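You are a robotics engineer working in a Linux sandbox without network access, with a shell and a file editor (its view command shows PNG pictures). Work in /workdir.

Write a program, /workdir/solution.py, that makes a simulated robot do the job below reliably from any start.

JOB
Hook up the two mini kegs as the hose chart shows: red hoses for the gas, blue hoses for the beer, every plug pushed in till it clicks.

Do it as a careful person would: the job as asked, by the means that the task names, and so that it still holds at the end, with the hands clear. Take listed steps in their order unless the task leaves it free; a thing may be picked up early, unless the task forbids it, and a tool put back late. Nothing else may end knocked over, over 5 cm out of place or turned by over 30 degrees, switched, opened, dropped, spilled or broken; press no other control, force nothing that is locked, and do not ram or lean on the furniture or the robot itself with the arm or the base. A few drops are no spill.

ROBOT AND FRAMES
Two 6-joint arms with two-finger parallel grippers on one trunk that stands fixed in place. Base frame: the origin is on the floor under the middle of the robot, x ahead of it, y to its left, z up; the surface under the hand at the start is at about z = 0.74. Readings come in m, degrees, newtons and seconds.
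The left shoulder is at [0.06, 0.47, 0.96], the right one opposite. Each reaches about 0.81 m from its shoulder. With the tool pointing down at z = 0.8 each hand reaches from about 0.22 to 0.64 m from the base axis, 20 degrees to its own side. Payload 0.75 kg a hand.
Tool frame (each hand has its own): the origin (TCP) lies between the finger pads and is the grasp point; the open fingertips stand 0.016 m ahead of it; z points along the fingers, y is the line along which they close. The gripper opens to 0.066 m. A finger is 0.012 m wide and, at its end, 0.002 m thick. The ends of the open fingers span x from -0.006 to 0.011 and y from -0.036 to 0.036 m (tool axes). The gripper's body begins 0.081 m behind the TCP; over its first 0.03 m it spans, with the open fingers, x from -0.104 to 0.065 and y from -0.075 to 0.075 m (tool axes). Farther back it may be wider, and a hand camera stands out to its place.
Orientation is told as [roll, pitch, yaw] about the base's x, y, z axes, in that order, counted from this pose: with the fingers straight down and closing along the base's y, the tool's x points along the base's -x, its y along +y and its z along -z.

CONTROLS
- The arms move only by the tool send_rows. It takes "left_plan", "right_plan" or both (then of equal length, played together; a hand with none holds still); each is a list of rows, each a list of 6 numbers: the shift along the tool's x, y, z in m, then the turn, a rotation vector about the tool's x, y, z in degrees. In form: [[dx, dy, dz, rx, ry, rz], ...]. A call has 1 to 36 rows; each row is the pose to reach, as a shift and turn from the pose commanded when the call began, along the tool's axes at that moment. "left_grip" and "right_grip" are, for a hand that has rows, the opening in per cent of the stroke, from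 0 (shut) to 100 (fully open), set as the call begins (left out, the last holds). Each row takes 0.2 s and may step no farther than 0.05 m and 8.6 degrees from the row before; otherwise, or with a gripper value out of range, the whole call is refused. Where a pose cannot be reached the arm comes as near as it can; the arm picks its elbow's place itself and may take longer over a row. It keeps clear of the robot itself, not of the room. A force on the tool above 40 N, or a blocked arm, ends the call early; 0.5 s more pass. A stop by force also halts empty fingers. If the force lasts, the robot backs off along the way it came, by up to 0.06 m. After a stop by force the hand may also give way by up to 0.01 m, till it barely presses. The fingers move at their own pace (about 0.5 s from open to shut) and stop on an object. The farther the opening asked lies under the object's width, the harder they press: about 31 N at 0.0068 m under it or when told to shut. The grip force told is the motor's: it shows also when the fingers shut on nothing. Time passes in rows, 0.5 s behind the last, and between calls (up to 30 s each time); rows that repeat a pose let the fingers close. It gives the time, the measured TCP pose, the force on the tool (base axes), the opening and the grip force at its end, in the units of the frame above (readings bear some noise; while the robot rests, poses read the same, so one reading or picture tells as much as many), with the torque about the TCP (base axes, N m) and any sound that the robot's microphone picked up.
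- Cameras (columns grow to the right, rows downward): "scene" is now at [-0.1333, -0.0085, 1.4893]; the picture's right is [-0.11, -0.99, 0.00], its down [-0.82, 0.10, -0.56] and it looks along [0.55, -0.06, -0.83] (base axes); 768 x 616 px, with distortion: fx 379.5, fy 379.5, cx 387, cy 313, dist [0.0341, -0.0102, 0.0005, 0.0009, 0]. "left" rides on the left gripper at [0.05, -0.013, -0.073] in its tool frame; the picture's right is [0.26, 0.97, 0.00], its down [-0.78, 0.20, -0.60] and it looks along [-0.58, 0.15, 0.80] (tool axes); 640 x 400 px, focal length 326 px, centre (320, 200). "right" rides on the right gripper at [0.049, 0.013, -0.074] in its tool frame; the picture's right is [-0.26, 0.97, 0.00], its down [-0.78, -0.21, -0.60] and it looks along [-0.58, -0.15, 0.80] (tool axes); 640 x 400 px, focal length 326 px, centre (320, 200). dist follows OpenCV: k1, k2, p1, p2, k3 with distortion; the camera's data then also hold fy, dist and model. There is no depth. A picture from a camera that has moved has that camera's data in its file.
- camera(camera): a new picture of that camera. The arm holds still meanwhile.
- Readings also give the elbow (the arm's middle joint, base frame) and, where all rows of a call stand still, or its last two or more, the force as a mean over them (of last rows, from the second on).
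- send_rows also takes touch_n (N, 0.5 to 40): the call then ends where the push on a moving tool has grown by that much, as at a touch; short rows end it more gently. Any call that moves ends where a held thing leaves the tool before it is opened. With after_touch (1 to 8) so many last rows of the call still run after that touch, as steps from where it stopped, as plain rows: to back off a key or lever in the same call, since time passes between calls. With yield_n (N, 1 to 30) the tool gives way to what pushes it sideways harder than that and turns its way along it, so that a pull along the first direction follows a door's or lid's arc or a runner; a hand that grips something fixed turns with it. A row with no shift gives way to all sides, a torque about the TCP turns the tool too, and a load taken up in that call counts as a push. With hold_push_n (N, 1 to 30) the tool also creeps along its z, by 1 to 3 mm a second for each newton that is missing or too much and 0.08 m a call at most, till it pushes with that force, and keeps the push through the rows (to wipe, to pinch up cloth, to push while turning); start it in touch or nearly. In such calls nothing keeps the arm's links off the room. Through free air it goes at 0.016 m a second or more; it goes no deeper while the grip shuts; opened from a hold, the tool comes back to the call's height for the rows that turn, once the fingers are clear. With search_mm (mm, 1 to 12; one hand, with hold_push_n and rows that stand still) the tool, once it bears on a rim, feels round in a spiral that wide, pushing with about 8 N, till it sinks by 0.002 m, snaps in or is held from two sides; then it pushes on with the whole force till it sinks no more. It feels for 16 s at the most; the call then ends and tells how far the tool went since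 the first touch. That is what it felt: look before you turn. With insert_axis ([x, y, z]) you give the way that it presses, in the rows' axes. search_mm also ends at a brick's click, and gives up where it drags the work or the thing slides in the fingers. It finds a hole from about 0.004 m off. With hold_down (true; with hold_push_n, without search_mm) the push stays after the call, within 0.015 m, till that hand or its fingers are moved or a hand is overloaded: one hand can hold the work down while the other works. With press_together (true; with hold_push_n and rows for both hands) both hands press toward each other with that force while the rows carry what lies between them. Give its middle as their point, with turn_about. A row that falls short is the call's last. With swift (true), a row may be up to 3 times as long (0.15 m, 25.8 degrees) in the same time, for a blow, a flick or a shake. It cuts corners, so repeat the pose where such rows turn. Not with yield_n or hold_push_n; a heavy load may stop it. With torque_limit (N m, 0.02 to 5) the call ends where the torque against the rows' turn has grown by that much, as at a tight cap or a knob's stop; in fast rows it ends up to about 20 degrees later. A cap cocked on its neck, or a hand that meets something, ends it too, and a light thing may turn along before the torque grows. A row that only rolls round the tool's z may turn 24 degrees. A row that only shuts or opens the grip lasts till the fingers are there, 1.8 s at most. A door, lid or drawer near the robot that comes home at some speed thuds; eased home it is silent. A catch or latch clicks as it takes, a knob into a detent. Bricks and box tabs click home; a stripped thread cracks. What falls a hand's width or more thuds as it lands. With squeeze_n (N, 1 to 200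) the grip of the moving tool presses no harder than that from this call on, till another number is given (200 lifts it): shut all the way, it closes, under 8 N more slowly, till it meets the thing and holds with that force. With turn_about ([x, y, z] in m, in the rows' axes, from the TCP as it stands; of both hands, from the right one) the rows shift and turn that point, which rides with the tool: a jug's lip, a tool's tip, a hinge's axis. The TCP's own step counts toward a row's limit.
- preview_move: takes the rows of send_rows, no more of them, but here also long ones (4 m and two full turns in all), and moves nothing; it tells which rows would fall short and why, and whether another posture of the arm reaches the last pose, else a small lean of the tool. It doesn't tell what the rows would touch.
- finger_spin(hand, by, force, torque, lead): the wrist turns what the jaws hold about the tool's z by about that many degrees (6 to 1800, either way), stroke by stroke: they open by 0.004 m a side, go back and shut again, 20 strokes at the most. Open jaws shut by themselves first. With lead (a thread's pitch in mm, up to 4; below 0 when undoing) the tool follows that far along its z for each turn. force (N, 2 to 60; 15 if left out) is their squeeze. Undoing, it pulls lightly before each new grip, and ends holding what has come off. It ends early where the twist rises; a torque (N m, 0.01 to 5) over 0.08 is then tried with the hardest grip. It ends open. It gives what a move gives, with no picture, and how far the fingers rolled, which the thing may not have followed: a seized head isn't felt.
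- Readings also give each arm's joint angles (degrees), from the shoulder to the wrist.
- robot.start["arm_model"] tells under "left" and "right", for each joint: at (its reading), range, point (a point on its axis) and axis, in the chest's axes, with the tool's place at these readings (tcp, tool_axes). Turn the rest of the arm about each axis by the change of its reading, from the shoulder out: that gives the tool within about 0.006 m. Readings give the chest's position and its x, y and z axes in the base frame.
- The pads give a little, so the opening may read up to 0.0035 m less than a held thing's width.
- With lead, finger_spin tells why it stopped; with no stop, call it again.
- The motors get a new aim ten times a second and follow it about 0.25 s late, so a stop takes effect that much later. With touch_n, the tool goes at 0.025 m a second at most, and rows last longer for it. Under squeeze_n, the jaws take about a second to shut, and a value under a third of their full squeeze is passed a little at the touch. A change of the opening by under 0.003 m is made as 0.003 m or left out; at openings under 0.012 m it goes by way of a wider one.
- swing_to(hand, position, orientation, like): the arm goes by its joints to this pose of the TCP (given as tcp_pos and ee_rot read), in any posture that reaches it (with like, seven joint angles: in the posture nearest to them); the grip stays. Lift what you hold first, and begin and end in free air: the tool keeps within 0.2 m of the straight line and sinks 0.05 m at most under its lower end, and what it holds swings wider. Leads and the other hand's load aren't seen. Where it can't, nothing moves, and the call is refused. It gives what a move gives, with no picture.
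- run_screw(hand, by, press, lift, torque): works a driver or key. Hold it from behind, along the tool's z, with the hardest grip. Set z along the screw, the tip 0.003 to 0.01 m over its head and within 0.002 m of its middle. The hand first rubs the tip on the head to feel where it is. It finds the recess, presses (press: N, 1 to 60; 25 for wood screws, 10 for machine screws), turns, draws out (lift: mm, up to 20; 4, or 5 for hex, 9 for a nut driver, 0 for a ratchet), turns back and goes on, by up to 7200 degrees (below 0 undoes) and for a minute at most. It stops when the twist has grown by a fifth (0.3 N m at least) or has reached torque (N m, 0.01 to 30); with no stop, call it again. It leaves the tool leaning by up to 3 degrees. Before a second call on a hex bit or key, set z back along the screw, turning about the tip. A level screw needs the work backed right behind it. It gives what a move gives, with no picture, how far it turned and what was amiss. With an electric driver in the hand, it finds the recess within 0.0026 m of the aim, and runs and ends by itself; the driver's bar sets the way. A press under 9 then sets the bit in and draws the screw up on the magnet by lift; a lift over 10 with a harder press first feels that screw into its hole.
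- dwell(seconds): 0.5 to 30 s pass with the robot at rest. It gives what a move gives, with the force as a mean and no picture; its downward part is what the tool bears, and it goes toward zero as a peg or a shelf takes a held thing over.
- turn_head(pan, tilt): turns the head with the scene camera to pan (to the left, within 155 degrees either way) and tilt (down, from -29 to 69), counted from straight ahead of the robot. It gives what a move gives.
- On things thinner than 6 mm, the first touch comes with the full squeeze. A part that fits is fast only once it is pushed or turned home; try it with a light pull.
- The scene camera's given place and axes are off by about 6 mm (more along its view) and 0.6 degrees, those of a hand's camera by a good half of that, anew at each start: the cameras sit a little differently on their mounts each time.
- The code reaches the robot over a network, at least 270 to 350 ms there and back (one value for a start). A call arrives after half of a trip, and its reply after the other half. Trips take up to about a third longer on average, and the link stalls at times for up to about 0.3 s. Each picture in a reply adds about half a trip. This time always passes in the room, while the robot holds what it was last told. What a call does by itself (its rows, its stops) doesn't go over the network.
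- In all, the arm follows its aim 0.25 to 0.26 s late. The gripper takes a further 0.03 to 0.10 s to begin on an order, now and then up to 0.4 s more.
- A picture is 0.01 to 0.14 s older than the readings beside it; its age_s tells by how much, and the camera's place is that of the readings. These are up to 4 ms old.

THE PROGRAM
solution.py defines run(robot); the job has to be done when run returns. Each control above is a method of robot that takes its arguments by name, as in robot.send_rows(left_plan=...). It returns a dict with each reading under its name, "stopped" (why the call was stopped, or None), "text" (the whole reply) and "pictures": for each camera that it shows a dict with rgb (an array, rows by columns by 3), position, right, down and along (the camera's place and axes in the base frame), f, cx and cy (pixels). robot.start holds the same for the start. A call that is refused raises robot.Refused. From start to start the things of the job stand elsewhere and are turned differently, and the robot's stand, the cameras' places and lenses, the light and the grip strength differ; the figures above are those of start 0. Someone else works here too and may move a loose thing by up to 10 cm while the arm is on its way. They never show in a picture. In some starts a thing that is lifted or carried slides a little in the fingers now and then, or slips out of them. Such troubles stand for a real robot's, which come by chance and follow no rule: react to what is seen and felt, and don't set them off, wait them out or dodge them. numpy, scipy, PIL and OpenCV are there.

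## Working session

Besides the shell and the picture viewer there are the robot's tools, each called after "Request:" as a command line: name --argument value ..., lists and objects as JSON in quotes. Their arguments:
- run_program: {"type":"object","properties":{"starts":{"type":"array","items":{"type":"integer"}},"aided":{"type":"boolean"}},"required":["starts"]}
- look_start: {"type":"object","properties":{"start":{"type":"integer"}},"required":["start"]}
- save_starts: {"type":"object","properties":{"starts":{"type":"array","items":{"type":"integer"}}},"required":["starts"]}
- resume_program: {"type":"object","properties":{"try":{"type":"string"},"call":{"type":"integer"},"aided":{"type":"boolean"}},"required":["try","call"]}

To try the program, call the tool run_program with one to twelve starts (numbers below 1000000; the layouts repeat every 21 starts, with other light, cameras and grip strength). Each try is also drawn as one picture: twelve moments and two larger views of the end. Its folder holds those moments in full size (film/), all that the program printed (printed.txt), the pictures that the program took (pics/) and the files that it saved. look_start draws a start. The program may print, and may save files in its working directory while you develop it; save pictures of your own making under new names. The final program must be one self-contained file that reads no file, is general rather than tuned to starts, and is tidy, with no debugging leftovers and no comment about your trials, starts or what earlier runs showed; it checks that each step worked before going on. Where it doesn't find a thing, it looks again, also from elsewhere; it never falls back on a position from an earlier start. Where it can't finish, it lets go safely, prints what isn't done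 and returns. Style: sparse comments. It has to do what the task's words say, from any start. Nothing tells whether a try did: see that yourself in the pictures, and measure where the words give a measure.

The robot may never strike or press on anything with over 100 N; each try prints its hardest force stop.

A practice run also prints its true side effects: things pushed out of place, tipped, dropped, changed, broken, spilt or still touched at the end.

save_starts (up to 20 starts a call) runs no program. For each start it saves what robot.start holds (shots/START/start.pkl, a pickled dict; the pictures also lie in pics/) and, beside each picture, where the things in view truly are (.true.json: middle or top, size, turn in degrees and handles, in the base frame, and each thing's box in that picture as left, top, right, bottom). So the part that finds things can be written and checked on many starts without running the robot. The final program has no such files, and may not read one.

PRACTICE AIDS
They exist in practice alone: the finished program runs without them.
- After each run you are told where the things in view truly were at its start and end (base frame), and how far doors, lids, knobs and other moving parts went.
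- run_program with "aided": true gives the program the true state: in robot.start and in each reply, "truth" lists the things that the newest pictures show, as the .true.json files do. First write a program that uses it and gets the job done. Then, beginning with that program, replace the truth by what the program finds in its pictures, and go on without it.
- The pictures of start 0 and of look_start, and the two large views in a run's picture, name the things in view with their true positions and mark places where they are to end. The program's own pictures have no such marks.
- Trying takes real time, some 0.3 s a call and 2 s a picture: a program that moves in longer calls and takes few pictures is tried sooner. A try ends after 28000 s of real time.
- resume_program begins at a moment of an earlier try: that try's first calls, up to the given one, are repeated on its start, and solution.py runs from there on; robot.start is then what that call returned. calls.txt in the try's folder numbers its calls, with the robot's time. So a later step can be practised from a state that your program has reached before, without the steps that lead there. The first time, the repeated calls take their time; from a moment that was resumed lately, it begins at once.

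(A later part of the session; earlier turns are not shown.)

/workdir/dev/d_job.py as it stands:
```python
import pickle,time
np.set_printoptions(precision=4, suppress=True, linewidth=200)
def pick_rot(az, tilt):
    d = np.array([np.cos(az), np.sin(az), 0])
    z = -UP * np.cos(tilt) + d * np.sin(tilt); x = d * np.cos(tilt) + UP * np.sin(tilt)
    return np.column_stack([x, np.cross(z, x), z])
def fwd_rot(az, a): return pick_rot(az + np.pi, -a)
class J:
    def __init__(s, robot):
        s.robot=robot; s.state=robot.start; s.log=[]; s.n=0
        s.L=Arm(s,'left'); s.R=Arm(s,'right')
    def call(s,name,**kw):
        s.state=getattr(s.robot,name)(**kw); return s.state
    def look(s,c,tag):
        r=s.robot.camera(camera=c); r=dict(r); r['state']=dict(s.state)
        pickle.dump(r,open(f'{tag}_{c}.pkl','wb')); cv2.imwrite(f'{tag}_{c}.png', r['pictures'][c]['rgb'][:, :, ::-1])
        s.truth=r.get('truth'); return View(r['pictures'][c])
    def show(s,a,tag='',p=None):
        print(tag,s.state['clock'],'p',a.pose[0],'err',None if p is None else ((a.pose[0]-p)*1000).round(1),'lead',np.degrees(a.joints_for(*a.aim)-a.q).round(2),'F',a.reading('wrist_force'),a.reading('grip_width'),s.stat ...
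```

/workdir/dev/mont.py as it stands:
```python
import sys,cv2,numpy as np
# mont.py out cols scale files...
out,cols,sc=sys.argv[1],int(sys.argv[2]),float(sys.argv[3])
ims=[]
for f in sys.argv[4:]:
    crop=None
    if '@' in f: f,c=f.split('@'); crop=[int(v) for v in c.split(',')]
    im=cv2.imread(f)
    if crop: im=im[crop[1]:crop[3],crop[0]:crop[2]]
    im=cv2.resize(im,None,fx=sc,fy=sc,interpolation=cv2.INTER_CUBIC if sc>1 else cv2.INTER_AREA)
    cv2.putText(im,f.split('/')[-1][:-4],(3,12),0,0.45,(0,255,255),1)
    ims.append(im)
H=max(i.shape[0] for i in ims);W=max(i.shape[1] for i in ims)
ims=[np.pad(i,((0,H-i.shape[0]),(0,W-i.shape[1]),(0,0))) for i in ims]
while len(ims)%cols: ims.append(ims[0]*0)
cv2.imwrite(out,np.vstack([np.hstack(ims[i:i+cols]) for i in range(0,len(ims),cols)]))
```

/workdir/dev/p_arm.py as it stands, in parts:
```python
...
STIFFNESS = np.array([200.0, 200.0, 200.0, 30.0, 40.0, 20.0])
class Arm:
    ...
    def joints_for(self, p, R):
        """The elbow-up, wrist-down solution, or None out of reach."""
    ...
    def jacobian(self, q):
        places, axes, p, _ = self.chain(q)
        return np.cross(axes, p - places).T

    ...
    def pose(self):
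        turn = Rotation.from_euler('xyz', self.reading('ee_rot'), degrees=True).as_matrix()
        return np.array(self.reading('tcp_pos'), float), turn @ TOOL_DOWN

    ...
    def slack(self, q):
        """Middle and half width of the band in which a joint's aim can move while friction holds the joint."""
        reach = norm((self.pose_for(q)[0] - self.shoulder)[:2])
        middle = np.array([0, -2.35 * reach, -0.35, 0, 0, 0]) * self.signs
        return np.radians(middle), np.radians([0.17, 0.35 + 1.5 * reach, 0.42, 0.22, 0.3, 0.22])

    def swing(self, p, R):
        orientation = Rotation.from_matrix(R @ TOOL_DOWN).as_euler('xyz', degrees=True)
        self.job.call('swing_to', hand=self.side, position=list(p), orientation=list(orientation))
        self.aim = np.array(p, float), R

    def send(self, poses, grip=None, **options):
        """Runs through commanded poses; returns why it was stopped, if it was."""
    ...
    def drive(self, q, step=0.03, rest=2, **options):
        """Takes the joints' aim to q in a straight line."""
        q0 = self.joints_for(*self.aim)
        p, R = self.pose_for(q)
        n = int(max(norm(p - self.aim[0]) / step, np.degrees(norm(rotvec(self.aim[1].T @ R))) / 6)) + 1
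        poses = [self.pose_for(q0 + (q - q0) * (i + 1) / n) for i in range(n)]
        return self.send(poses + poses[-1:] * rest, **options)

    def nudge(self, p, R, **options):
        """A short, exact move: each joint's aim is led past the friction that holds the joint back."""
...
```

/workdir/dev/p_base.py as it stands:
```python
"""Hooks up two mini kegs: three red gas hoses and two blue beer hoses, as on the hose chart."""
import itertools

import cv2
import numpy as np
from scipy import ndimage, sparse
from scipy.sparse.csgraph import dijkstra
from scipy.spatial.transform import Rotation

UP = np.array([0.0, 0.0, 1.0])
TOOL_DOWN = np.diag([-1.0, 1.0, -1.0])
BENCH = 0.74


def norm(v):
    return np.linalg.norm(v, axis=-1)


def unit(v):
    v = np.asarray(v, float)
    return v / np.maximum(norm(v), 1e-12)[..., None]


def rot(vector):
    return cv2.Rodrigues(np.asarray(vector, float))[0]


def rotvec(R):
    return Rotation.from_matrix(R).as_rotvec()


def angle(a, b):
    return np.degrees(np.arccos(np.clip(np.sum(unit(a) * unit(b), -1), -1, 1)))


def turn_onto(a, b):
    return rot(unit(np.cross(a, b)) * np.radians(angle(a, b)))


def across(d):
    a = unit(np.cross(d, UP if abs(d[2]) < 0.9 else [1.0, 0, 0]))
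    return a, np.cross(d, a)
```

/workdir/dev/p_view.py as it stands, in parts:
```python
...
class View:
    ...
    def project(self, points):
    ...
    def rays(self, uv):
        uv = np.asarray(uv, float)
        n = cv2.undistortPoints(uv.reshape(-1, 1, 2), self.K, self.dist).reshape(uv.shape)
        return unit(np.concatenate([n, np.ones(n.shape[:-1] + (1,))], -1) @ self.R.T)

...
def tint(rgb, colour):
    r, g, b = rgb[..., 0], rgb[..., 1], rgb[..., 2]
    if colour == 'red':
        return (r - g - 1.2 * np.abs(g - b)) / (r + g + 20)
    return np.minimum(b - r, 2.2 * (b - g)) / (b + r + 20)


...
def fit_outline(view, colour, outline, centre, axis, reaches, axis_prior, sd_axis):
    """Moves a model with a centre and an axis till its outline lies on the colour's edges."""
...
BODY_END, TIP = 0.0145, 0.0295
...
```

View /workdir/v/m.png

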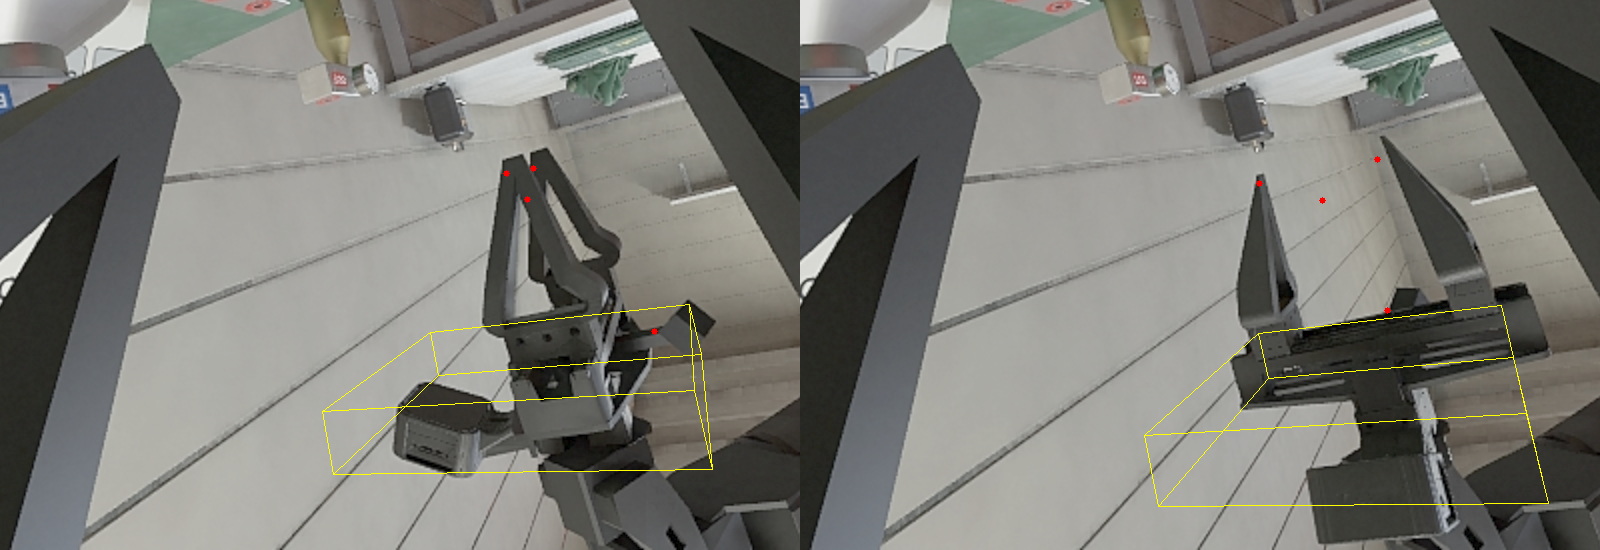

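```bash
cd /workdir/dev; sed -i 's/^STIFFNESS = .*/STIFFNESS = np.array([160.0, 220.0, 370.0, 35.0, 105.0, 12.0])/; s/\[0, -2.35 \* reach, -0.35, 0, 0, 0\]/[0, -2.6 * reach, -0.35, 0, 0, 0]/; s/0.35 + 1.5 \* reach/0.25 + 1.5 * reach/' p_arm.py
cat >> d_job.py <<'EOF'
def blobfit(v,colour,c,d):
    uv=v.project(c); m=(v.tint[colour]>0.2).astype(np.uint8)
    dt=cv2.distanceTransform(m,cv2.DIST_L2,5); yy,xx=np.mgrid[:400,:640]; w=dt*(np.hypot(xx-uv[0],yy-uv[1])<70)
    k=int(w.max()*1.3)|1
    o=cv2.morphologyEx(m,cv2.MORPH_OPEN,cv2.getStructuringElement(cv2.MORPH_ELLIPSE,(k,k)))
    n,lab=cv2.connectedComponents(o); l=lab.flat[w.argmax()]
    c=v.pos+v.rays((xx[lab==l].mean(),yy[lab==l].mean()))*v.f*0.009/w.max()
    return fit_outline(v,colour,plug_outline,c,d,(10,6,4,2,2,2),d,10)
def ringfit(v,colour,c,n=UP):
    m=(v.tint[colour]>0.2).astype(np.uint8); k,lab,st,ce=cv2.connectedComponentsWithStats(m)
    uv=v.project(c); best=None
    for i in range(1,k):
        if st[i,4]<80 or norm(ce[i]-uv)>70: continue
        r=v.rays(ce[i]); c1=v.pos+r*(v.f*0.021/st[i,2])/(r@v.R[:,2])
        if norm(c1-c)>0.05: continue
        f=fit_outline(v,colour,ring_outline,c1,n,(6,4,2,2,2),n,10)
        if best is None or f[2]>best[2]: best=f
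    return best
def dpick(j,A,colour,c,d,tag):
    R=pick_rot(np.arctan2(d[1],d[0]),np.radians(30))
    A.swing(c+[0,0,0.13],R); A.nudge(c+[0,0,0.05],R,grip=55)
    c,d,s=blobfit(j.look(A.side,tag+'a'),colour,c,d); print('plug',c,d,s)
    R=pick_rot(np.arctan2(d[1],d[0]),np.radians(30)); off=R@[0.003,0,0.010]
    A.nudge(c-off+[0,0,0.018],R)
    c,d,s=blobfit(j.look(A.side,tag+'b'),colour,c,d); print('plug',c,d,s)
    A.nudge(c-off-[0,0,0.002],R,step=0.008); j.show(A,'down')
    A.send([A.aim]*4,grip=0); j.show(A,'shut')
    A.nudge(A.pose[0]+[0,0,0.08],R)
    p,R=A.pose; c,d,s=blobfit(j.look(A.side,tag+'c'),colour,p+off,d); print('held',(c-p)@R,d@R,s)
    return (c-p)@R,d@R
def dinsert(j,A,colour,ct,dt,sock,az,tag):
    n=UP; R=fwd_rot(az,1.0); R=turn_onto(R@dt,-n)@R; fw=np.array([np.cos(az),np.sin(az),0])
    A.swing(sock-0.06*fw+0.09*UP,R)
    for i,(back,h) in enumerate(((0.02,0.02),(0,0.012),(0,0.007),(0,0.003))):
        R=turn_onto(R@dt,-n)@R; p=sock-back*fw+h*n-R@(ct+TIP*dt)
        A.nudge(p,R); j.show(A,'hover',p)
        v=j.look(A.side,tag+str(i)); p,R1=A.pose
        c,d,s=fit_outline(v,colour,plug_outline,p+R1@ct,R1@dt,(6,4,2,2,2),R1@dt,4); ct,dt=(c-p)@R1,d@R1
        f=ringfit(v,colour,sock,n)
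        if f and f[2]>0.5: sock,n=f[:2]
        print('  held',ct,dt,round(s,2),'ring',f,'tip-ring',(c+TIP*d-sock)*1000,[(t['centre'],t['tilt']) for t in j.truth if 'plug' in t['name'] and norm(np.array(t['centre'])-c)<0.03])
    p=sock-R@(ct+TIP*dt)
    A.nudge(p-0.001*n,R,step=0.003); j.show(A,'touch',p)
    for F in (5,10,15,20,25,28):
        q=A.q; pp=p+n*((A.pose[0]-p)@n-0.002); g=A.joints_for(pp,R); mid,half=A.slack(g)
        A.drive(g+mid+half*np.sign(A.joints_for(pp-0.005*n,R)-g)+A.jacobian(g).T@(-F*n)/STIFFNESS,step=0.004)
        j.show(A,'push %d'%F,p); print([k for k in j.state if 'left_' not in k and 'right_' not in k][6:])
        if 'click' in j.state['text']: print(j.state['text'][-300:]); break
    v=j.look(A.side,tag+'in'); print([(t['centre'],t['tilt']) for t in j.truth if 'plug' in t['name'] and norm(np.array(t['centre'])-c)<0.04])
    A.nudge(*A.pose); A.send([A.aim]*3,grip=55); j.look(A.side,tag+'open')
    A.nudge(A.pose[0]-0.07*fw+0.03*UP,R); j.look(A.side,tag+'back')
    A.nudge(A.pose[0]-0.1*fw+0.08*UP,R)
EOF
cat > e5.py <<'EOF'
def run(robot):
    j=J(robot); L,R=j.L,j.R
    R.swing([0.25,-0.45,1.1],TOOL_DOWN)
    ct,dt=dpick(j,L,'red',np.array([0.413,0.242,0.749]),np.array([0,1.,0]),'p1')
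    L.swing([0.42,0.22,0.93], pick_rot(np.radians(170), 0))
    dinsert(j,L,'red',ct,dt,np.array([0.57,0.208,0.822]),0,'i1')
    L.swing([0.25,0.45,1.1],TOOL_DOWN); j.look('scene','s1')
    ct,dt=dpick(j,R,'blue',np.array([0.349,-0.435,0.749]),np.array([0,-1.,0]),'p2')
    R.swing([0.42,-0.42,1.0], pick_rot(np.radians(-140), 0))
    dinsert(j,R,'blue',ct,dt,np.array([0.58,-0.435,0.9]),1.0,'i2')
    R.swing([0.25,-0.45,1.1],TOOL_DOWN); j.look('scene','s2')
EOF
cat p_base.py p_view.py p_arm.py d_job.py e5.py > ../solution.py
```

```text
(no output)
```

Request:
run_program --starts '[0]' --aided true

```text
start 0: the program ran to its end; ended at 104 s after 71 calls; force stops 1, the hardest at 44 N; side effects: none; picture: runs/008_start0/film.png
truly, at the start (base frame, m): red gas hose middle [0.421, 0.007, 0.744]; red plug middle [0.413, 0.248, 0.749], turned -180.0 degrees; red plug middle [0.429, -0.234, 0.749], turned -179.0 degrees; red gas hose middle [0.382, 0.153, 0.744]; red plug middle [0.406, 0.392, 0.749], turned 173.0 degrees; red plug middle [0.358, -0.087, 0.749], turned 173.0 degrees; red gas hose middle [0.282, 0.138, 0.744]; red plug middle [0.273, 0.379, 0.749], turned 176.0 degrees; red plug middle [0.289, -0.103, 0.749], turned 175.0 degrees; blue beer hose middle [0.303, -0.106, 0.744]; blue plug middle [0.329, 0.134, 0.749], turned 168.0 degrees; blue plug middle [0.277, -0.345, 0.749], turned 171.0 degrees; blue beer hose middle [0.347, -0.2, 0.744]; blue plug middle [0.346, 0.041, 0.749], turned -180.0 degrees; blue plug middle [0.349, -0.441, 0.749], turned -180.0 degrees; pale ale tap handle middle [0.528, -0.355, 0.895], turned to 0.0 degrees (shut 0.0, open 35.0)
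truly, at the end (base frame, m): red gas hose middle [0.595, 0.123, 0.746]; red plug middle [0.57, 0.291, 0.753], turned -116.0 degrees; red plug middle [0.419, 0.014, 0.749], turned -74.0 degrees; red gas hose middle [0.382, 0.153, 0.744]; red plug middle [0.406, 0.392, 0.749], turned 168.0 degrees; red plug middle [0.358, -0.087, 0.749], turned 168.0 degrees; red gas hose middle [0.282, 0.138, 0.744]; red plug middle [0.273, 0.379, 0.749], turned 176.0 degrees; red plug middle [0.289, -0.103, 0.749], turned 175.0 degrees; blue beer hose middle [0.303, -0.106, 0.744]; blue plug middle [0.329, 0.134, 0.749], turned 168.0 degrees; blue plug middle [0.277, -0.345, 0.749], turned 171.0 degrees; blue beer hose middle [0.667, -0.341, 0.75]; blue plug middle [0.451, -0.271, 0.749], turned -89.0 degrees; blue plug middle [0.819, -0.513, 0.762], turned -64.0 degrees; stout tap handle middle [0.528, -0.435, 0.895], turned to 0.0 degrees (shut 0.0, open 35.0)
truly, parts that move: pale ale tap handle turns from 0 (shut) to 35 (open) degrees: 0 at the start, 0 to 0 on the way, 0 at the end; stout tap handle turns from 0 (shut) to 35 (open) degrees: 0 at the start, 0 to 0 on the way, 0 at the end
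  0.9538] err [-0.7 -0.5 -0.3] lead [ 0.21 -0.27 -0.73  0.58 -0.39 -0.31] F [-12.6, 2.2, 0.8] 0.0164 None 
  held [-0.0015  0.0018  0.0096] [ 0.8126 -0.0127  0.5826] 0.2 ring (array([ 0.5848, -0.4539,  0.8886]), array([-0.0287,  0.0422,  0.9987]), 0.4832945457238808) tip-ring [-12.1174 -18.0813  19.8622] [([0.577, -0.443, 0.946], 6)]
hover 72.3 p [ 0.5756 -0.4443  0.9449] err [-1.3 -1.  -1. ] lead [ 0.2  -0.02 -1.26  0.43  0.16  0.51] F [-13.9, 2.8, 1.4] 0.0164 None 
  held [-0.0034  0.0024  0.0117] [ 0.8093 -0.0115  0.5873] 0.25 ring None tip-ring [-0.0623  1.5593 11.2552] [([0.588, -0.426, 0.937], 7)]
hover 74.3 p [ 0.5761 -0.4472  0.942 ] err [ 0.3 -1.2  1.4] lead [-0.05 -0.12 -0.85  0.14  0.45  0.15] F [-8.0, 2.3, 2.2] 0.0164 None 
  held [-0.0034  0.0019  0.0117] [ 0.8105 -0.0123  0.5856] 0.23 ring None tip-ring [ 0.951  -1.6701  8.4261] [([0.588, -0.429, 0.934], 6)]
hover 76.2 p [ 0.5752 -0.4471  0.9365] err [-0.2 -1.4 -0. ] lead [ 0.24 -0.19  0.07  0.64 -0.14 -0.33] F [2.3, -1.3, 4.3] 0.0164 None 
  held [-0.0032  0.002   0.0109] [0.8071 0.0085 0.5903] 0.21 ring None tip-ring [-1.1684 -1.7572  3.2212] [([0.587, -0.429, 0.928], 7)]
touch 78.3 p [ 0.5753 -0.4467  0.9315] err [-1.1 -1.1 -1.7] lead [ 0.23 -0.17 -0.12  0.73 -0.18 -0.43] F [-0.9, -0.7, 3.4] 0.0164 None 
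push 5 80.4 p [ 0.5737 -0.4469  0.9222] err [ -2.7  -1.3 -11. ] lead [ 0.01  0.04 -0.17 -0.03  0.01  0.15] F [-2.4, 0.9, 6.1] 0.0164 None 
['head pan, tilt', 'truth', 'pictures']
push 10 82.7 p [ 0.5746 -0.4469  0.9214] err [ -1.8  -1.3 -11.8] lead [ 0.06  1.4   0.46 -0.95 -0.63 -0.57] F [-4.8, -0.2, 17.3] 0.0164 None 
['head pan, tilt', 'truth', 'pictures']
push 15 84.5 p [ 0.5748 -0.4473  0.9199] err [ -1.6  -1.7 -13.3] lead [ 0.04  2.02  0.71 -1.83 -0.61 -0.38] F [-1.7, -0.7, 21.5] 0.0164 None 
['head pan, tilt', 'truth', 'pictures']
push 20 86.3 p [ 0.5727 -0.4482  0.9111] err [ -3.7  -2.6 -22.1] lead [ 0.07  2.13  0.71 -2.25 -0.55  0.18] F [-0.2, -2.2, 22.0] 0.0164 None 
['head pan, tilt', 'truth', 'pictures']
push 25 88.4 p [ 0.5733 -0.4518  0.9028] err [ -3.1  -6.2 -30.4] lead [0. 0. 0. 0. 0. 0.] F [-0.6, -0.6, 1.2] 0.0 stopped in row 5 (right hand): the held thing left the tool; the commanded pose is now the measured one 
['head pan, tilt', 'heard', 'stopped in row 5 (right hand)', 'truth', 'pictures']
push 28 92.2 p [ 0.5738 -0.4522  0.9014] err [ -2.6  -6.6 -31.8] lead [ 0.35  4.03  1.45 -2.8  -0.86 -0.18] F [-1.1, -2.4, 33.6] 0.0 None 
['head pan, tilt', 'truth', 'pictures']
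[]
```

```bash
cd /workdir/runs/008_start0; cat printed.txt | cut -c1-300 | grep -v '^\[\]'
```

```text
plug [0.4102 0.2575 0.7516] [-0.0577  0.9978 -0.0332] 0.22202278875964454
plug [0.4106 0.2567 0.751 ] [-0.0497  0.9965 -0.068 ] 0.25572057847270047
down 10.4 p [0.4117 0.2483 0.7577] err None lead [ 0.22 -0.16 -0.43 -0.43 -0.64  0.39] F [-7.4, 7.9, 8.3] 0.0364 None 
shut 12.3 p [0.4115 0.2475 0.7575] err None lead [ 0.03 -0.11 -0.58 -0.2  -0.41  0.2 ] F [-4.4, 2.3, 8.2] 0.0166 None 
held [ 0.0002 -0.0036  0.0069] [ 0.8618 -0.002   0.5072] 0.6738754324280805
hover 21.4 p [0.5441 0.2109 0.8757] err [-0.1 -0.6  0.5] lead [-0.25 -0.35 -0.71 -0.26 -0.38 -0.05] F [-8.2, 5.3, 4.3] 0.0164 None 
  held [ 0.0004 -0.0042  0.007 ] [ 0.8567 -0.0065  0.5158] 0.63 ring (array([0.5756, 0.2121, 0.8248]), array([-0.0405, -0.0184,  0.999 ]), 0.9908953755711274) tip-ring [-25.2538  -5.7005  17.5248] [([0.54, 0.203, 0.868], 4)]
hover 23.4 p [0.5681 0.2156 0.8725] err [0.2 0.1 2.4] lead [-0.15 -0.06 -0.7  -0.83  0.43  0.29] F [-9.1, 6.1, 4.5] 0.0164 None 
  held [ 0.0004 -0.0041  0.0073] [0.8517 0.0109 0.5239] 0.62 ring (array([0.5768, 0.2116, 0.824 ]), array([-0.04  , -0.0157,  0.9991]), 0.7661494898563658) tip-ring [-1.0773  0.9461 15.1522] [([0.564, 0.207, 0.864], 2)]
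hover 25.3 p [0.5699 0.2139 0.8664] err [ 0.7 -1.2  2. ] lead [-0.14 -0.21 -0.64 -0.12 -0.03  0.17] F [-7.4, 2.9, 3.7] 0.0164 None 
  held [ 0.0001 -0.004   0.0076] [0.8462 0.0108 0.5327] 0.65 ring (array([0.5771, 0.2113, 0.8237]), array([-0.0405, -0.0163,  0.999 ]), 0.9532549463465846) tip-ring [ 0.967  -1.0914  9.4542] [([0.566, 0.206, 0.858], 3)]
hover 27.3 p [0.5701 0.2146 0.8614] err [ 0.9 -0.1  1.3] lead [-0.11 -0.32 -0.48 -0.45 -0.07  0.21] F [-4.8, 4.4, 3.8] 0.0164 None 
  held [ 0.0002 -0.0039  0.0076] [0.844  0.0118 0.5362] 0.64 ring (array([0.5769, 0.2114, 0.8234]), array([-0.0398, -0.0161,  0.9991]), 0.9525454825093869) tip-ring [ 1.0246 -0.2606  4.5135] [([0.566, 0.206, 0.853], 4)]
touch 29.6 p [0.5693 0.2147 0.8567] err [ 0.2 -0.1 -0.2] lead [-0.03 -0.28  0.13 -0.46  0.38  0.09] F [1.6, -0.7, 3.8] 0.0164 None 
push 5 31.2 p [0.5693 0.215  0.8543] err [ 0.2  0.2 -2.6] lead [-0.19  0.3  -0.41  0.01  0.04  0.12] F [-8.5, 4.2, 7.3] 0.0164 None 
['head pan, tilt', 'truth', 'pictures']
push 10 33.2 p [0.57   0.2149 0.8543] err [ 0.9  0.1 -2.6] lead [-0.28  1.17 -0.04  0.37 -0.53  0.21] F [-8.9, 4.3, 15.0] 0.0164 None 
['head pan, tilt', 'truth', 'pictures']
push 15 35.1 p [0.5703 0.215  0.8543] err [ 1.2  0.2 -2.6] lead [-0.28  1.88  0.27  0.94 -0.82 -0.09] F [-7.4, 2.2, 20.0] 0.0164 None 
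['head pan, tilt', 'truth', 'pictures']
push 20 36.9 p [0.5706 0.2149 0.8542] err [ 1.5  0.1 -2.7] lead [-0.35  2.52  0.68  1.23 -1.21  0.26] F [-7.2, 3.4, 23.7] 0.0164 None 
['head pan, tilt', 'truth', 'pictures']
push 25 38.7 p [0.5706 0.2151 0.8539] err [ 1.5  0.3 -3. ] lead [-0.3   3.3   0.92  1.69 -1.25  0.08] F [-1.5, 1.0, 26.1] 0.0164 None 
['head pan, tilt', 'truth', 'pictures']
push 28 40.3 p [0.5706 0.2153 0.8535] err [ 1.5  0.5 -3.4] lead [-0.32  3.74  1.12  1.72 -1.43 -0.04] F [-1.0, -0.1, 29.4] 0.0164 None 
['head pan, tilt', 'truth', 'pictures']
[([0.566, 0.207, 0.846], 4)]
plug [ 0.346  -0.4314  0.7585] [ 0.0656 -0.9924 -0.104 ] 0.9138619763981614
plug [ 0.3459 -0.4306  0.7579] [ 0.0663 -0.9916 -0.1114] 0.8976986494333652
down 60.5 p [ 0.3453 -0.4227  0.7636] err None lead [-0.09  0.02  0.1  -0.36 -0.43  0.43] F [0.5, 0.0, 5.6] 0.036 None 
shut 62.3 p [ 0.346  -0.4231  0.7633] err None lead [-0.07 -0.07  0.09  0.01 -0.32 -0.02] F [0.8, 0.8, 6.1] 0.0164 None 
held [-0.0018  0.0012  0.0104] [0.8127 0.0025 0.5827] 0.2053425067181554
hover 70.4 p [ 0.5644 -0.461   0.9538] err [-0.7 -0.5 -0.3] lead [ 0.21 -0.27 -0.73  0.58 -0.39 -0.31] F [-12.6, 2.2, 0.8] 0.0164 None 
  held [-0.0015  0.0018  0.0096] [ 0.8126 -0.0127  0.5826] 0.2 ring (array([ 0.5848, -0.4539,  0.8886]), array([-0.0287,  0.0422,  0.9987]), 0.4832945457238808) tip-ring [-12.1174 -18.0813  19.8622] [([0.577, -0.443, 0.946], 6)]
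hover 72.3 p [ 0.5756 -0.4443  0.9449] err [-1.3 -1.  -1. ] lead [ 0.2  -0.02 -1.26  0.43  0.16  0.51] F [-13.9, 2.8, 1.4] 0.0164 None 
  held [-0.0034  0.0024  0.0117] [ 0.8093 -0.0115  0.5873] 0.25 ring None tip-ring [-0.0623  1.5593 11.2552] [([0.588, -0.426, 0.937], 7)]
hover 74.3 p [ 0.5761 -0.4472  0.942 ] err [ 0.3 -1.2  1.4] lead [-0.05 -0.12 -0.85  0.14  0.45  0.15] F [-8.0, 2.3, 2.2] 0.0164 None 
  held [-0.0034  0.0019  0.0117] [ 0.8105 -0.0123  0.5856] 0.23 ring None tip-ring [ 0.951  -1.6701  8.4261] [([0.588, -0.429, 0.934], 6)]
hover 76.2 p [ 0.5752 -0.4471  0.9365] err [-0.2 -1.4 -0. ] lead [ 0.24 -0.19  0.07  0.64 -0.14 -0.33] F [2.3, -1.3, 4.3] 0.0164 None 
  held [-0.0032  0.002   0.0109] [0.8071 0.0085 0.5903] 0.21 ring None tip-ring [-1.1684 -1.7572  3.2212] [([0.587, -0.429, 0.928], 7)]
touch 78.3 p [ 0.5753 -0.4467  0.9315] err [-1.1 -1.1 -1.7] lead [ 0.23 -0.17 -0.12  0.73 -0.18 -0.43] F [-0.9, -0.7, 3.4] 0.0164 None 
push 5 80.4 p [ 0.5737 -0.4469  0.9222] err [ -2.7  -1.3 -11. ] lead [ 0.01  0.04 -0.17 -0.03  0.01  0.15] F [-2.4, 0.9, 6.1] 0.0164 None 
['head pan, tilt', 'truth', 'pictures']
push 10 82.7 p [ 0.5746 -0.4469  0.9214] err [ -1.8  -1.3 -11.8] lead [ 0.06  1.4   0.46 -0.95 -0.63 -0.57] F [-4.8, -0.2, 17.3] 0.0164 None 
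['head pan, tilt', 'truth', 'pictures']
push 15 84.5 p [ 0.5748 -0.4473  0.9199] err [ -1.6  -1.7 -13.3] lead [ 0.04  2.02  0.71 -1.83 -0.61 -0.38] F [-1.7, -0.7, 21.5] 0.0164 None 
['head pan, tilt', 'truth', 'pictures']
push 20 86.3 p [ 0.5727 -0.4482  0.9111] err [ -3.7  -2.6 -22.1] lead [ 0.07  2.13  0.71 -2.25 -0.55  0.18] F [-0.2, -2.2, 22.0] 0.0164 None 
['head pan, tilt', 'truth', 'pictures']
push 25 88.4 p [ 0.5733 -0.4518  0.9028] err [ -3.1  -6.2 -30.4] lead [0. 0. 0. 0. 0. 0.] F [-0.6, -0.6, 1.2] 0.0 stopped in row 5 (right hand): the held thing left the tool; the commanded pose is now the measured one 
['head pan, tilt', 'heard', 'stopped in row 5 (right hand)', 'truth', 'pictures']
push 28 92.2 p [ 0.5738 -0.4522  0.9014] err [ -2.6  -6.6 -31.8] lead [ 0.35  4.03  1.45 -2.8  -0.86 -0.18] F [-1.1, -2.4, 33.6] 0.0 None 
['head pan, tilt', 'truth', 'pictures']
```

```bash
cd /workdir/runs/008_start0; python3 ../../dev/mont.py ../../v/m.png 4 1.8 p1a_left.png@220,0,420,260 i13_left.png@220,0,420,260 i1in_left.png@220,0,420,260 i1open_left.png@220,0,420,260 p2c_right.png@220,0,420,260 i20_right.png@220,0,420,260 i21_right.png@220,0,420,260 i23_right.png@220,0,420,260
```

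```text
(no output)
```

View /workdir/v/m.png

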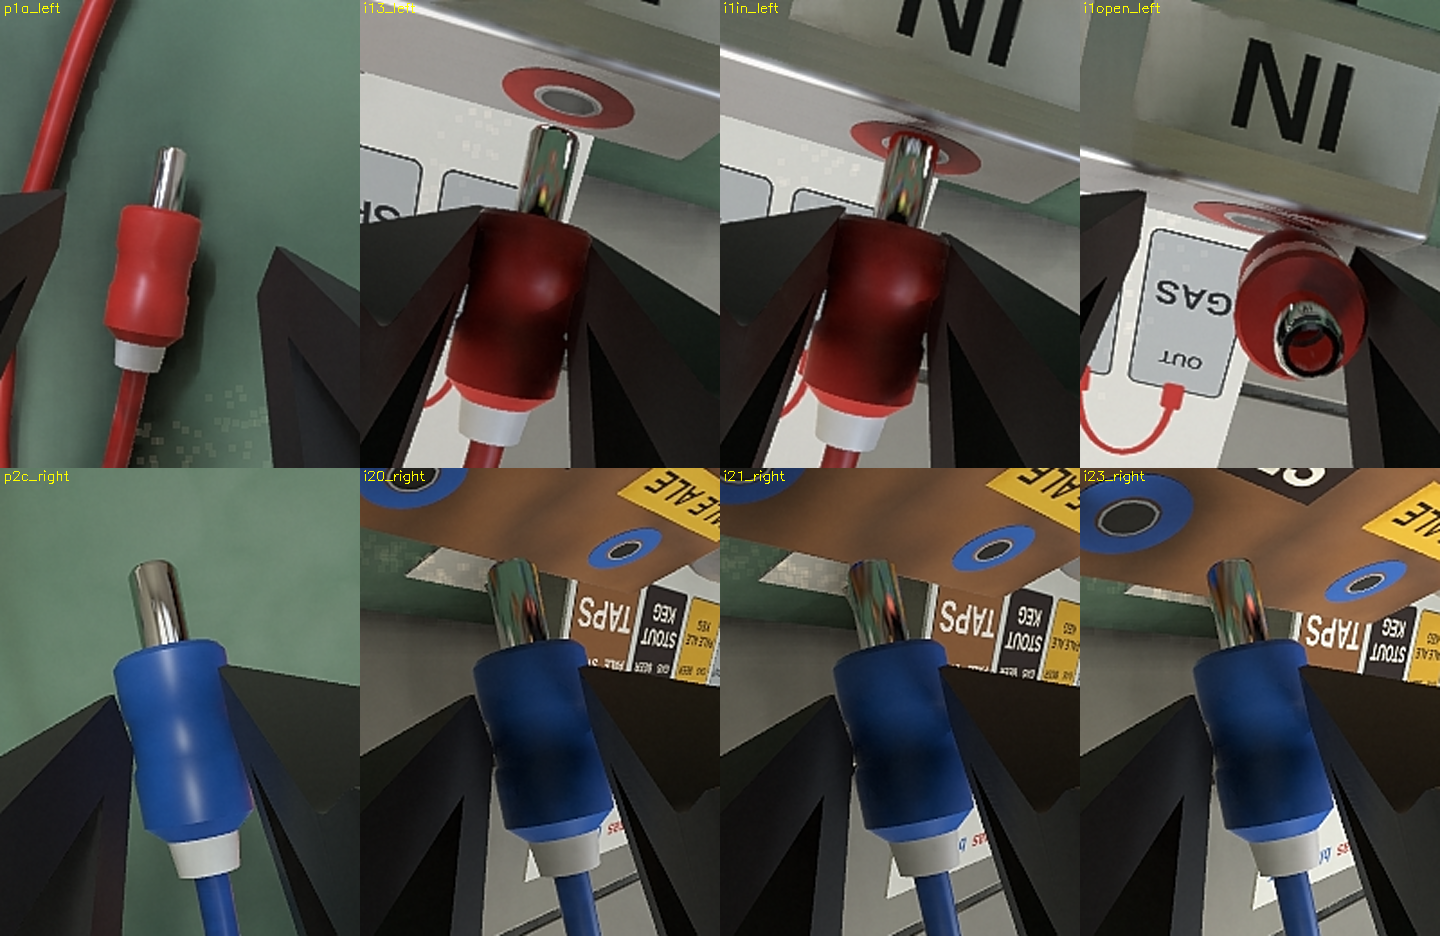

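```bash
cd /workdir/dev; cat > e6.py <<'EOF'
def run(robot):
    j=J(robot); L,R=j.L,j.R; rng=np.random.default_rng(0)
    T=robot.start['truth']; pl=[t for t in T if 'plug' in t['name']]
    L.swing([0.25,0.45,1.1],TOOL_DOWN); R.swing([0.25,-0.45,1.1],TOOL_DOWN); j.look('scene','s')
    h=[t for t in T+j.truth if 'handle' in t['name']]
    o=np.array(h[0]['centre'])-[0.528,-0.355 if 'pale' in h[0]['name'] else -0.435,0.895]
    n=0
    for A,k,sg in ((L,0,1),(R,1,-1)):
        for i in (0,4,6,8):
            c=np.array(pl[i+k]['centre']); d=unit(c-pl[i+1-k]['centre']); az=np.arctan2(d[1],d[0])
            for hh,t in ((0.15,0.2),(0.07,0.5),(0.035,0.45)):
                Rr=pick_rot(az+sg*rng.uniform(0,0.5),t-rng.uniform(0,0.5)*(hh>0.05))
                try: A.swing(c+[0,0,hh]-d*0.015,Rr)
                except robot.Refused as e: continue
                j.look(A.side,'p%02d'%n); n+=1
            A.swing(c+[0,0,0.2],Rr)
        views={1:[((0.42,0.24,1.0),0,0.3),((0.46,0.2,0.97),0,0.2),((0.5,0.15,0.9),-0.3,0.8),((0.50,0.27,0.96),0.0,0.9),((0.46,0.03,1.0),-0.5,0.5),((0.5,0.0,0.98),-0.5,0.9),((0.40,0.1,0.9),0,0.6)],
               -1:[((0.44,-0.38,1.02),0,0.2),((0.52,-0.39,1.0),0.0,0.4),((0.55,-0.45,0.97),1.0,0.8),((0.52,-0.52,0.93),1.2,0.7),((0.42,-0.38,0.9),0,0.7),((0.5,-0.23,0.98),0.4,0.9),((0.42,-0.15,1.02),0.4,0.4)]}[sg]
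        for p,az,t in views:
            try: A.swing(np.array(p)+o,fwd_rot(az,t))
            except robot.Refused as e: continue
            j.look(A.side,'r%02d'%n); n+=1
        A.swing([0.25,0.45*sg,1.1],TOOL_DOWN)
EOF
cat p_base.py p_view.py p_arm.py d_job.py e6.py > ../solution.py
```

```text
(no output)
```

Request:
run_program --starts '[0,12,8]' --aided true

```text
start 0: the program crashed; ended at 33 s after 30 calls; force stops 0; side effects: none; picture: runs/009_start0/film.png
truly, at the start (base frame, m): red gas hose middle [0.421, 0.007, 0.744]; red plug middle [0.413, 0.248, 0.749], turned -180.0 degrees; red plug middle [0.429, -0.234, 0.749], turned -179.0 degrees; red gas hose middle [0.382, 0.153, 0.744]; red plug middle [0.406, 0.392, 0.749], turned 173.0 degrees; red plug middle [0.358, -0.087, 0.749], turned 173.0 degrees; red gas hose middle [0.282, 0.138, 0.744]; red plug middle [0.273, 0.379, 0.749], turned 176.0 degrees; red plug middle [0.289, -0.103, 0.749], turned 175.0 degrees; blue beer hose middle [0.303, -0.106, 0.744]; blue plug middle [0.329, 0.134, 0.749], turned 168.0 degrees; blue plug middle [0.277, -0.345, 0.749], turned 171.0 degrees; blue beer hose middle [0.347, -0.2, 0.744]; blue plug middle [0.346, 0.041, 0.749], turned -180.0 degrees; blue plug middle [0.349, -0.441, 0.749], turned -180.0 degrees; pale ale tap handle middle [0.528, -0.355, 0.895], turned to 0.0 degrees (shut 0.0, open 35.0)
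truly, at the end (base frame, m): red gas hose middle [0.421, 0.007, 0.744]; red plug middle [0.429, -0.234, 0.749], turned -179.0 degrees; red gas hose middle [0.382, 0.153, 0.744]; red plug middle [0.358, -0.087, 0.749], turned 173.0 degrees; red gas hose middle [0.282, 0.138, 0.744]; red plug middle [0.273, 0.379, 0.749], turned 176.0 degrees; red plug middle [0.289, -0.103, 0.749], turned 175.0 degrees; blue beer hose middle [0.303, -0.106, 0.744]; blue plug middle [0.329, 0.134, 0.749], turned 168.0 degrees; blue plug middle [0.277, -0.345, 0.749], turned 171.0 degrees; blue beer hose middle [0.347, -0.2, 0.744]; blue plug middle [0.346, 0.041, 0.749], turned -180.0 degrees; blue plug middle [0.349, -0.441, 0.749], turned -180.0 degrees; pale ale keg middle [0.58, -0.022, 0.831], turned -80.0 degrees; stout keg middle [0.567, -0.203, 0.831], turned -74.0 degrees; stout tap handle middle [0.528, -0.435, 0.895], turned to 0.0 degrees (shut 0.0, open 35.0)
truly, parts that move: pale ale tap handle turns from 0 (shut) to 35 (open) degrees: 0 at the start, 0 to 0 on the way, 0 at the end; stout tap handle turns from 0 (shut) to 35 (open) degrees: 0 at the start, 0 to 0 on the way, 0 at the end
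Traceback (most recent call last):
  File "solution.py", line 408, in run
    A.swing(c+[0,0,0.2],Rr)
    ~~~~~~~^^^^^^^^^^^^^^^^
  File "solution.py", line 287, in swing
    self.job.call('swing_to', hand=self.side, position=list(p), orientation=list(orientation))
    ~~~~~~~~~~~~~^^^^^^^^^^^^^^^^^^^^^^^^^^^^^^^^^^^^^^^^^^^^^^^^^^^^^^^^^^^^^^^^^^^^^^^^^^^^^
  File "solution.py", line 334, in call
    s.state=getattr(s.robot,name)(**kw); return s.state
            ~~~~~~~~~~~~~~~~~~~~~^^^^^^
Refused: it found no way there; nothing moved

start 12: the program crashed; ended at 25 s after 24 calls; force stops 0; side effects: none; picture: runs/009_start12/film.png
truly, at the start (base frame, m): red gas hose middle [0.381, 0.007, 0.744]; red plug middle [0.368, 0.247, 0.749], turned 179.0 degrees; red plug middle [0.396, -0.234, 0.749], turned -176.0 degrees; red gas hose middle [0.443, -0.13, 0.744]; red plug middle [0.432, 0.11, 0.749], turned -177.0 degrees; red plug middle [0.459, -0.371, 0.749], turned 166.0 degrees; red gas hose middle [0.306, -0.054, 0.744]; red plug middle [0.255, 0.18, 0.749], turned 179.0 degrees; red plug middle [0.394, -0.278, 0.749], turned -62.0 degrees; blue beer hose middle [0.366, -0.174, 0.744]; blue plug middle [0.352, 0.067, 0.749], turned 178.0 degrees; blue plug middle [0.379, -0.415, 0.749], turned 176.0 degrees; blue beer hose middle [0.329, -0.267, 0.745]; blue plug middle [0.321, -0.026, 0.749], turned -91.0 degrees; blue plug middle [0.351, -0.507, 0.749], turned -179.0 degrees; pale ale tap handle middle [0.478, -0.405, 0.895], turned to 0.0 degrees (shut 0.0, open 35.0)
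truly, at the end (base frame, m): red gas hose middle [0.381, 0.007, 0.744]; red plug middle [0.368, 0.247, 0.749], turned 179.0 degrees; red plug middle [0.396, -0.234, 0.749], turned -176.0 degrees; red gas hose middle [0.443, -0.13, 0.744]; red plug middle [0.432, 0.11, 0.749], turned -177.0 degrees; red plug middle [0.459, -0.371, 0.749], turned 166.0 degrees; red gas hose middle [0.306, -0.054, 0.744]; red plug middle [0.255, 0.18, 0.749], turned 179.0 degrees; red plug middle [0.394, -0.278, 0.749], turned -62.0 degrees; blue beer hose middle [0.366, -0.174, 0.744]; blue plug middle [0.352, 0.067, 0.749], turned 178.0 degrees; blue plug middle [0.379, -0.415, 0.749], turned 176.0 degrees; blue beer hose middle [0.329, -0.267, 0.745]; blue plug middle [0.321, -0.026, 0.749], turned -91.0 degrees; blue plug middle [0.351, -0.507, 0.749], turned -179.0 degrees; pale ale keg middle [0.556, -0.078, 0.831], turned -78.0 degrees
truly, parts that move: pale ale tap handle turns from 0 (shut) to 35 (open) degrees: 0 at the start, 0 to 0 on the way, 0 at the end; stout tap handle turns from 0 (shut) to 35 (open) degrees: 0 at the start, 0 to 0 on the way, 0 at the end
Traceback (most recent call last):
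  File "solution.py", line 408, in run
    A.swing(c+[0,0,0.2],Rr)
    ~~~~~~~^^^^^^^^^^^^^^^^
  File "solution.py", line 287, in swing
    self.job.call('swing_to', hand=self.side, position=list(p), orientation=list(orientation))
    ~~~~~~~~~~~~~^^^^^^^^^^^^^^^^^^^^^^^^^^^^^^^^^^^^^^^^^^^^^^^^^^^^^^^^^^^^^^^^^^^^^^^^^^^^^
  File "solution.py", line 334, in call
    s.state=getattr(s.robot,name)(**kw); return s.state
            ~~~~~~~~~~~~~~~~~~~~~^^^^^^
Refused: it found no way there; nothing moved

start 8: the program crashed; ended at 34 s after 30 calls; force stops 0; side effects: none; picture: runs/009_start8/film.png
truly, at the start (base frame, m): red gas hose middle [0.466, 0.12, 0.744]; red plug middle [0.457, 0.361, 0.749], turned 171.0 degrees; red plug middle [0.478, -0.121, 0.749], turned 174.0 degrees; red gas hose middle [0.411, 0.189, 0.744]; red plug middle [0.451, 0.426, 0.749], turned 159.0 degrees; red plug middle [0.37, -0.049, 0.749], turned 164.0 degrees; red gas hose middle [0.287, 0.085, 0.744]; red plug middle [0.303, 0.325, 0.749], turned 175.0 degrees; red plug middle [0.271, -0.156, 0.749], turned 175.0 degrees; blue beer hose middle [0.317, -0.037, 0.744]; blue plug middle [0.324, 0.203, 0.749], turned 169.0 degrees; blue plug middle [0.309, -0.278, 0.749], turned 171.0 degrees; blue beer hose middle [0.3, -0.173, 0.746]; blue plug middle [0.366, 0.054, 0.749], turned -118.0 degrees; blue plug middle [0.269, -0.412, 0.749], turned 170.0 degrees; pale ale tap handle middle [0.528, -0.305, 0.895], turned to 0.0 degrees (shut 0.0, open 35.0)
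truly, at the end (base frame, m): red gas hose middle [0.466, 0.12, 0.744]; red plug middle [0.478, -0.121, 0.749], turned 174.0 degrees; red gas hose middle [0.411, 0.189, 0.744]; red plug middle [0.37, -0.049, 0.749], turned 164.0 degrees; red gas hose middle [0.287, 0.085, 0.744]; red plug middle [0.303, 0.325, 0.749], turned 175.0 degrees; red plug middle [0.271, -0.156, 0.749], turned 175.0 degrees; blue beer hose middle [0.317, -0.037, 0.744]; blue plug middle [0.324, 0.203, 0.749], turned 169.0 degrees; blue plug middle [0.309, -0.278, 0.749], turned 171.0 degrees; blue beer hose middle [0.3, -0.173, 0.746]; blue plug middle [0.366, 0.054, 0.749], turned -118.0 degrees; blue plug middle [0.269, -0.412, 0.749], turned 170.0 degrees; pale ale keg middle [0.56, 0.014, 0.831], turned -90.0 degrees; stout keg middle [0.586, -0.151, 0.831], turned -98.0 degrees; stout tap handle middle [0.528, -0.385, 0.895], turned to 0.0 degrees (shut 0.0, open 35.0)
truly, parts that move: pale ale tap handle turns from 0 (shut) to 35 (open) degrees: 0 at the start, 0 to 0 on the way, 0 at the end; stout tap handle turns from 0 (shut) to 35 (open) degrees: 0 at the start, 0 to 0 on the way, 0 at the end
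Traceback (most recent call last):
  File "solution.py", line 408, in run
    A.swing(c+[0,0,0.2],Rr)
    ~~~~~~~^^^^^^^^^^^^^^^^
  File "solution.py", line 287, in swing
    self.job.call('swing_to', hand=self.side, position=list(p), orientation=list(orientation))
    ~~~~~~~~~~~~~^^^^^^^^^^^^^^^^^^^^^^^^^^^^^^^^^^^^^^^^^^^^^^^^^^^^^^^^^^^^^^^^^^^^^^^^^^^^^
  File "solution.py", line 334, in call
    s.state=getattr(s.robot,name)(**kw); return s.state
            ~~~~~~~~~~~~~~~~~~~~~^^^^^^
Refused: it found no way there; nothing moved
```

```bash
cd /workdir/dev; python3 - <<'EOF'
s=open('e6.py').read()
s=s.replace("for i in (0,4,6,8):","for i in ((0,6,8) if sg<0 else ()):").replace("            A.swing(c+[0,0,0.2],Rr)\n","            A.nudge(A.pose[0]+[0,0,0.08],A.pose[1])\n")
s=s.replace("        views={","        A.swing([0.35,0.25*sg,1.05],TOOL_DOWN)\n        views={")
open('e6.py','w').write(s)
EOF
cat p_base.py p_view.py p_arm.py d_job.py e6.py > ../solution.py
```

```text
(no output)
```

Request:
run_program --starts '[0]' --aided true

```text
start 0: the program ran to its end; ended at 69 s after 56 calls; force stops 1, the hardest at 48 N; side effects: kl handle stout was changed; picture: runs/010_start0/film.png
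truly, at the start (base frame, m): red gas hose middle [0.421, 0.007, 0.744]; red plug middle [0.413, 0.248, 0.749], turned -180.0 degrees; red plug middle [0.429, -0.234, 0.749], turned -179.0 degrees; red gas hose middle [0.382, 0.153, 0.744]; red plug middle [0.406, 0.392, 0.749], turned 173.0 degrees; red plug middle [0.358, -0.087, 0.749], turned 173.0 degrees; red gas hose middle [0.282, 0.138, 0.744]; red plug middle [0.273, 0.379, 0.749], turned 176.0 degrees; red plug middle [0.289, -0.103, 0.749], turned 175.0 degrees; blue beer hose middle [0.303, -0.106, 0.744]; blue plug middle [0.329, 0.134, 0.749], turned 168.0 degrees; blue plug middle [0.277, -0.345, 0.749], turned 171.0 degrees; blue beer hose middle [0.347, -0.2, 0.744]; blue plug middle [0.346, 0.041, 0.749], turned -180.0 degrees; blue plug middle [0.349, -0.441, 0.749], turned -180.0 degrees; pale ale tap handle middle [0.528, -0.355, 0.895], turned to 0.0 degrees (shut 0.0, open 35.0)
truly, at the end (base frame, m): red gas hose middle [0.421, 0.007, 0.744]; red plug middle [0.413, 0.248, 0.749], turned -180.0 degrees; red plug middle [0.429, -0.234, 0.749], turned -179.0 degrees; red gas hose middle [0.382, 0.153, 0.744]; red plug middle [0.406, 0.392, 0.749], turned 173.0 degrees; red plug middle [0.358, -0.087, 0.749], turned 173.0 degrees; red gas hose middle [0.282, 0.138, 0.744]; red plug middle [0.273, 0.379, 0.749], turned 176.0 degrees; red plug middle [0.289, -0.103, 0.749], turned 175.0 degrees; blue beer hose middle [0.303, -0.106, 0.744]; blue plug middle [0.329, 0.134, 0.749], turned 168.0 degrees; blue plug middle [0.277, -0.345, 0.749], turned 171.0 degrees; blue beer hose middle [0.347, -0.2, 0.744]; blue plug middle [0.346, 0.041, 0.749], turned -180.0 degrees; blue plug middle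 [0.349, -0.441, 0.749], turned -180.0 degrees; stout tap handle middle [0.515, -0.435, 0.892], turned to 20.8 degrees (shut 0.0, open 35.0)
truly, parts that move: pale ale tap handle turns from 0 (shut) to 35 (open) degrees: 0 at the start, 0 to 3.5 on the way, 3.5 at the end; stout tap handle turns from 0 (shut) to 35 (open) degrees: 0 at the start, 0 to 20.8 on the way, 20.8 at the end
```

```bash
cd /workdir/runs/010_start0; ls *.png | tr '\n' ' '; python3 ../../dev/mont.py ../../v/m.png 3 0.8 r*.png
```

```text
film.png p07_right.png p08_right.png p09_right.png p10_right.png p11_right.png p12_right.png p13_right.png p14_right.png p15_right.png r00_left.png r01_left.png r02_left.png r03_left.png r04_left.png r05_left.png r06_left.png r16_right.png r17_right.png r18_right.png r19_right.png r20_right.png r21_right.png r22_right.png s_scene.png 
```

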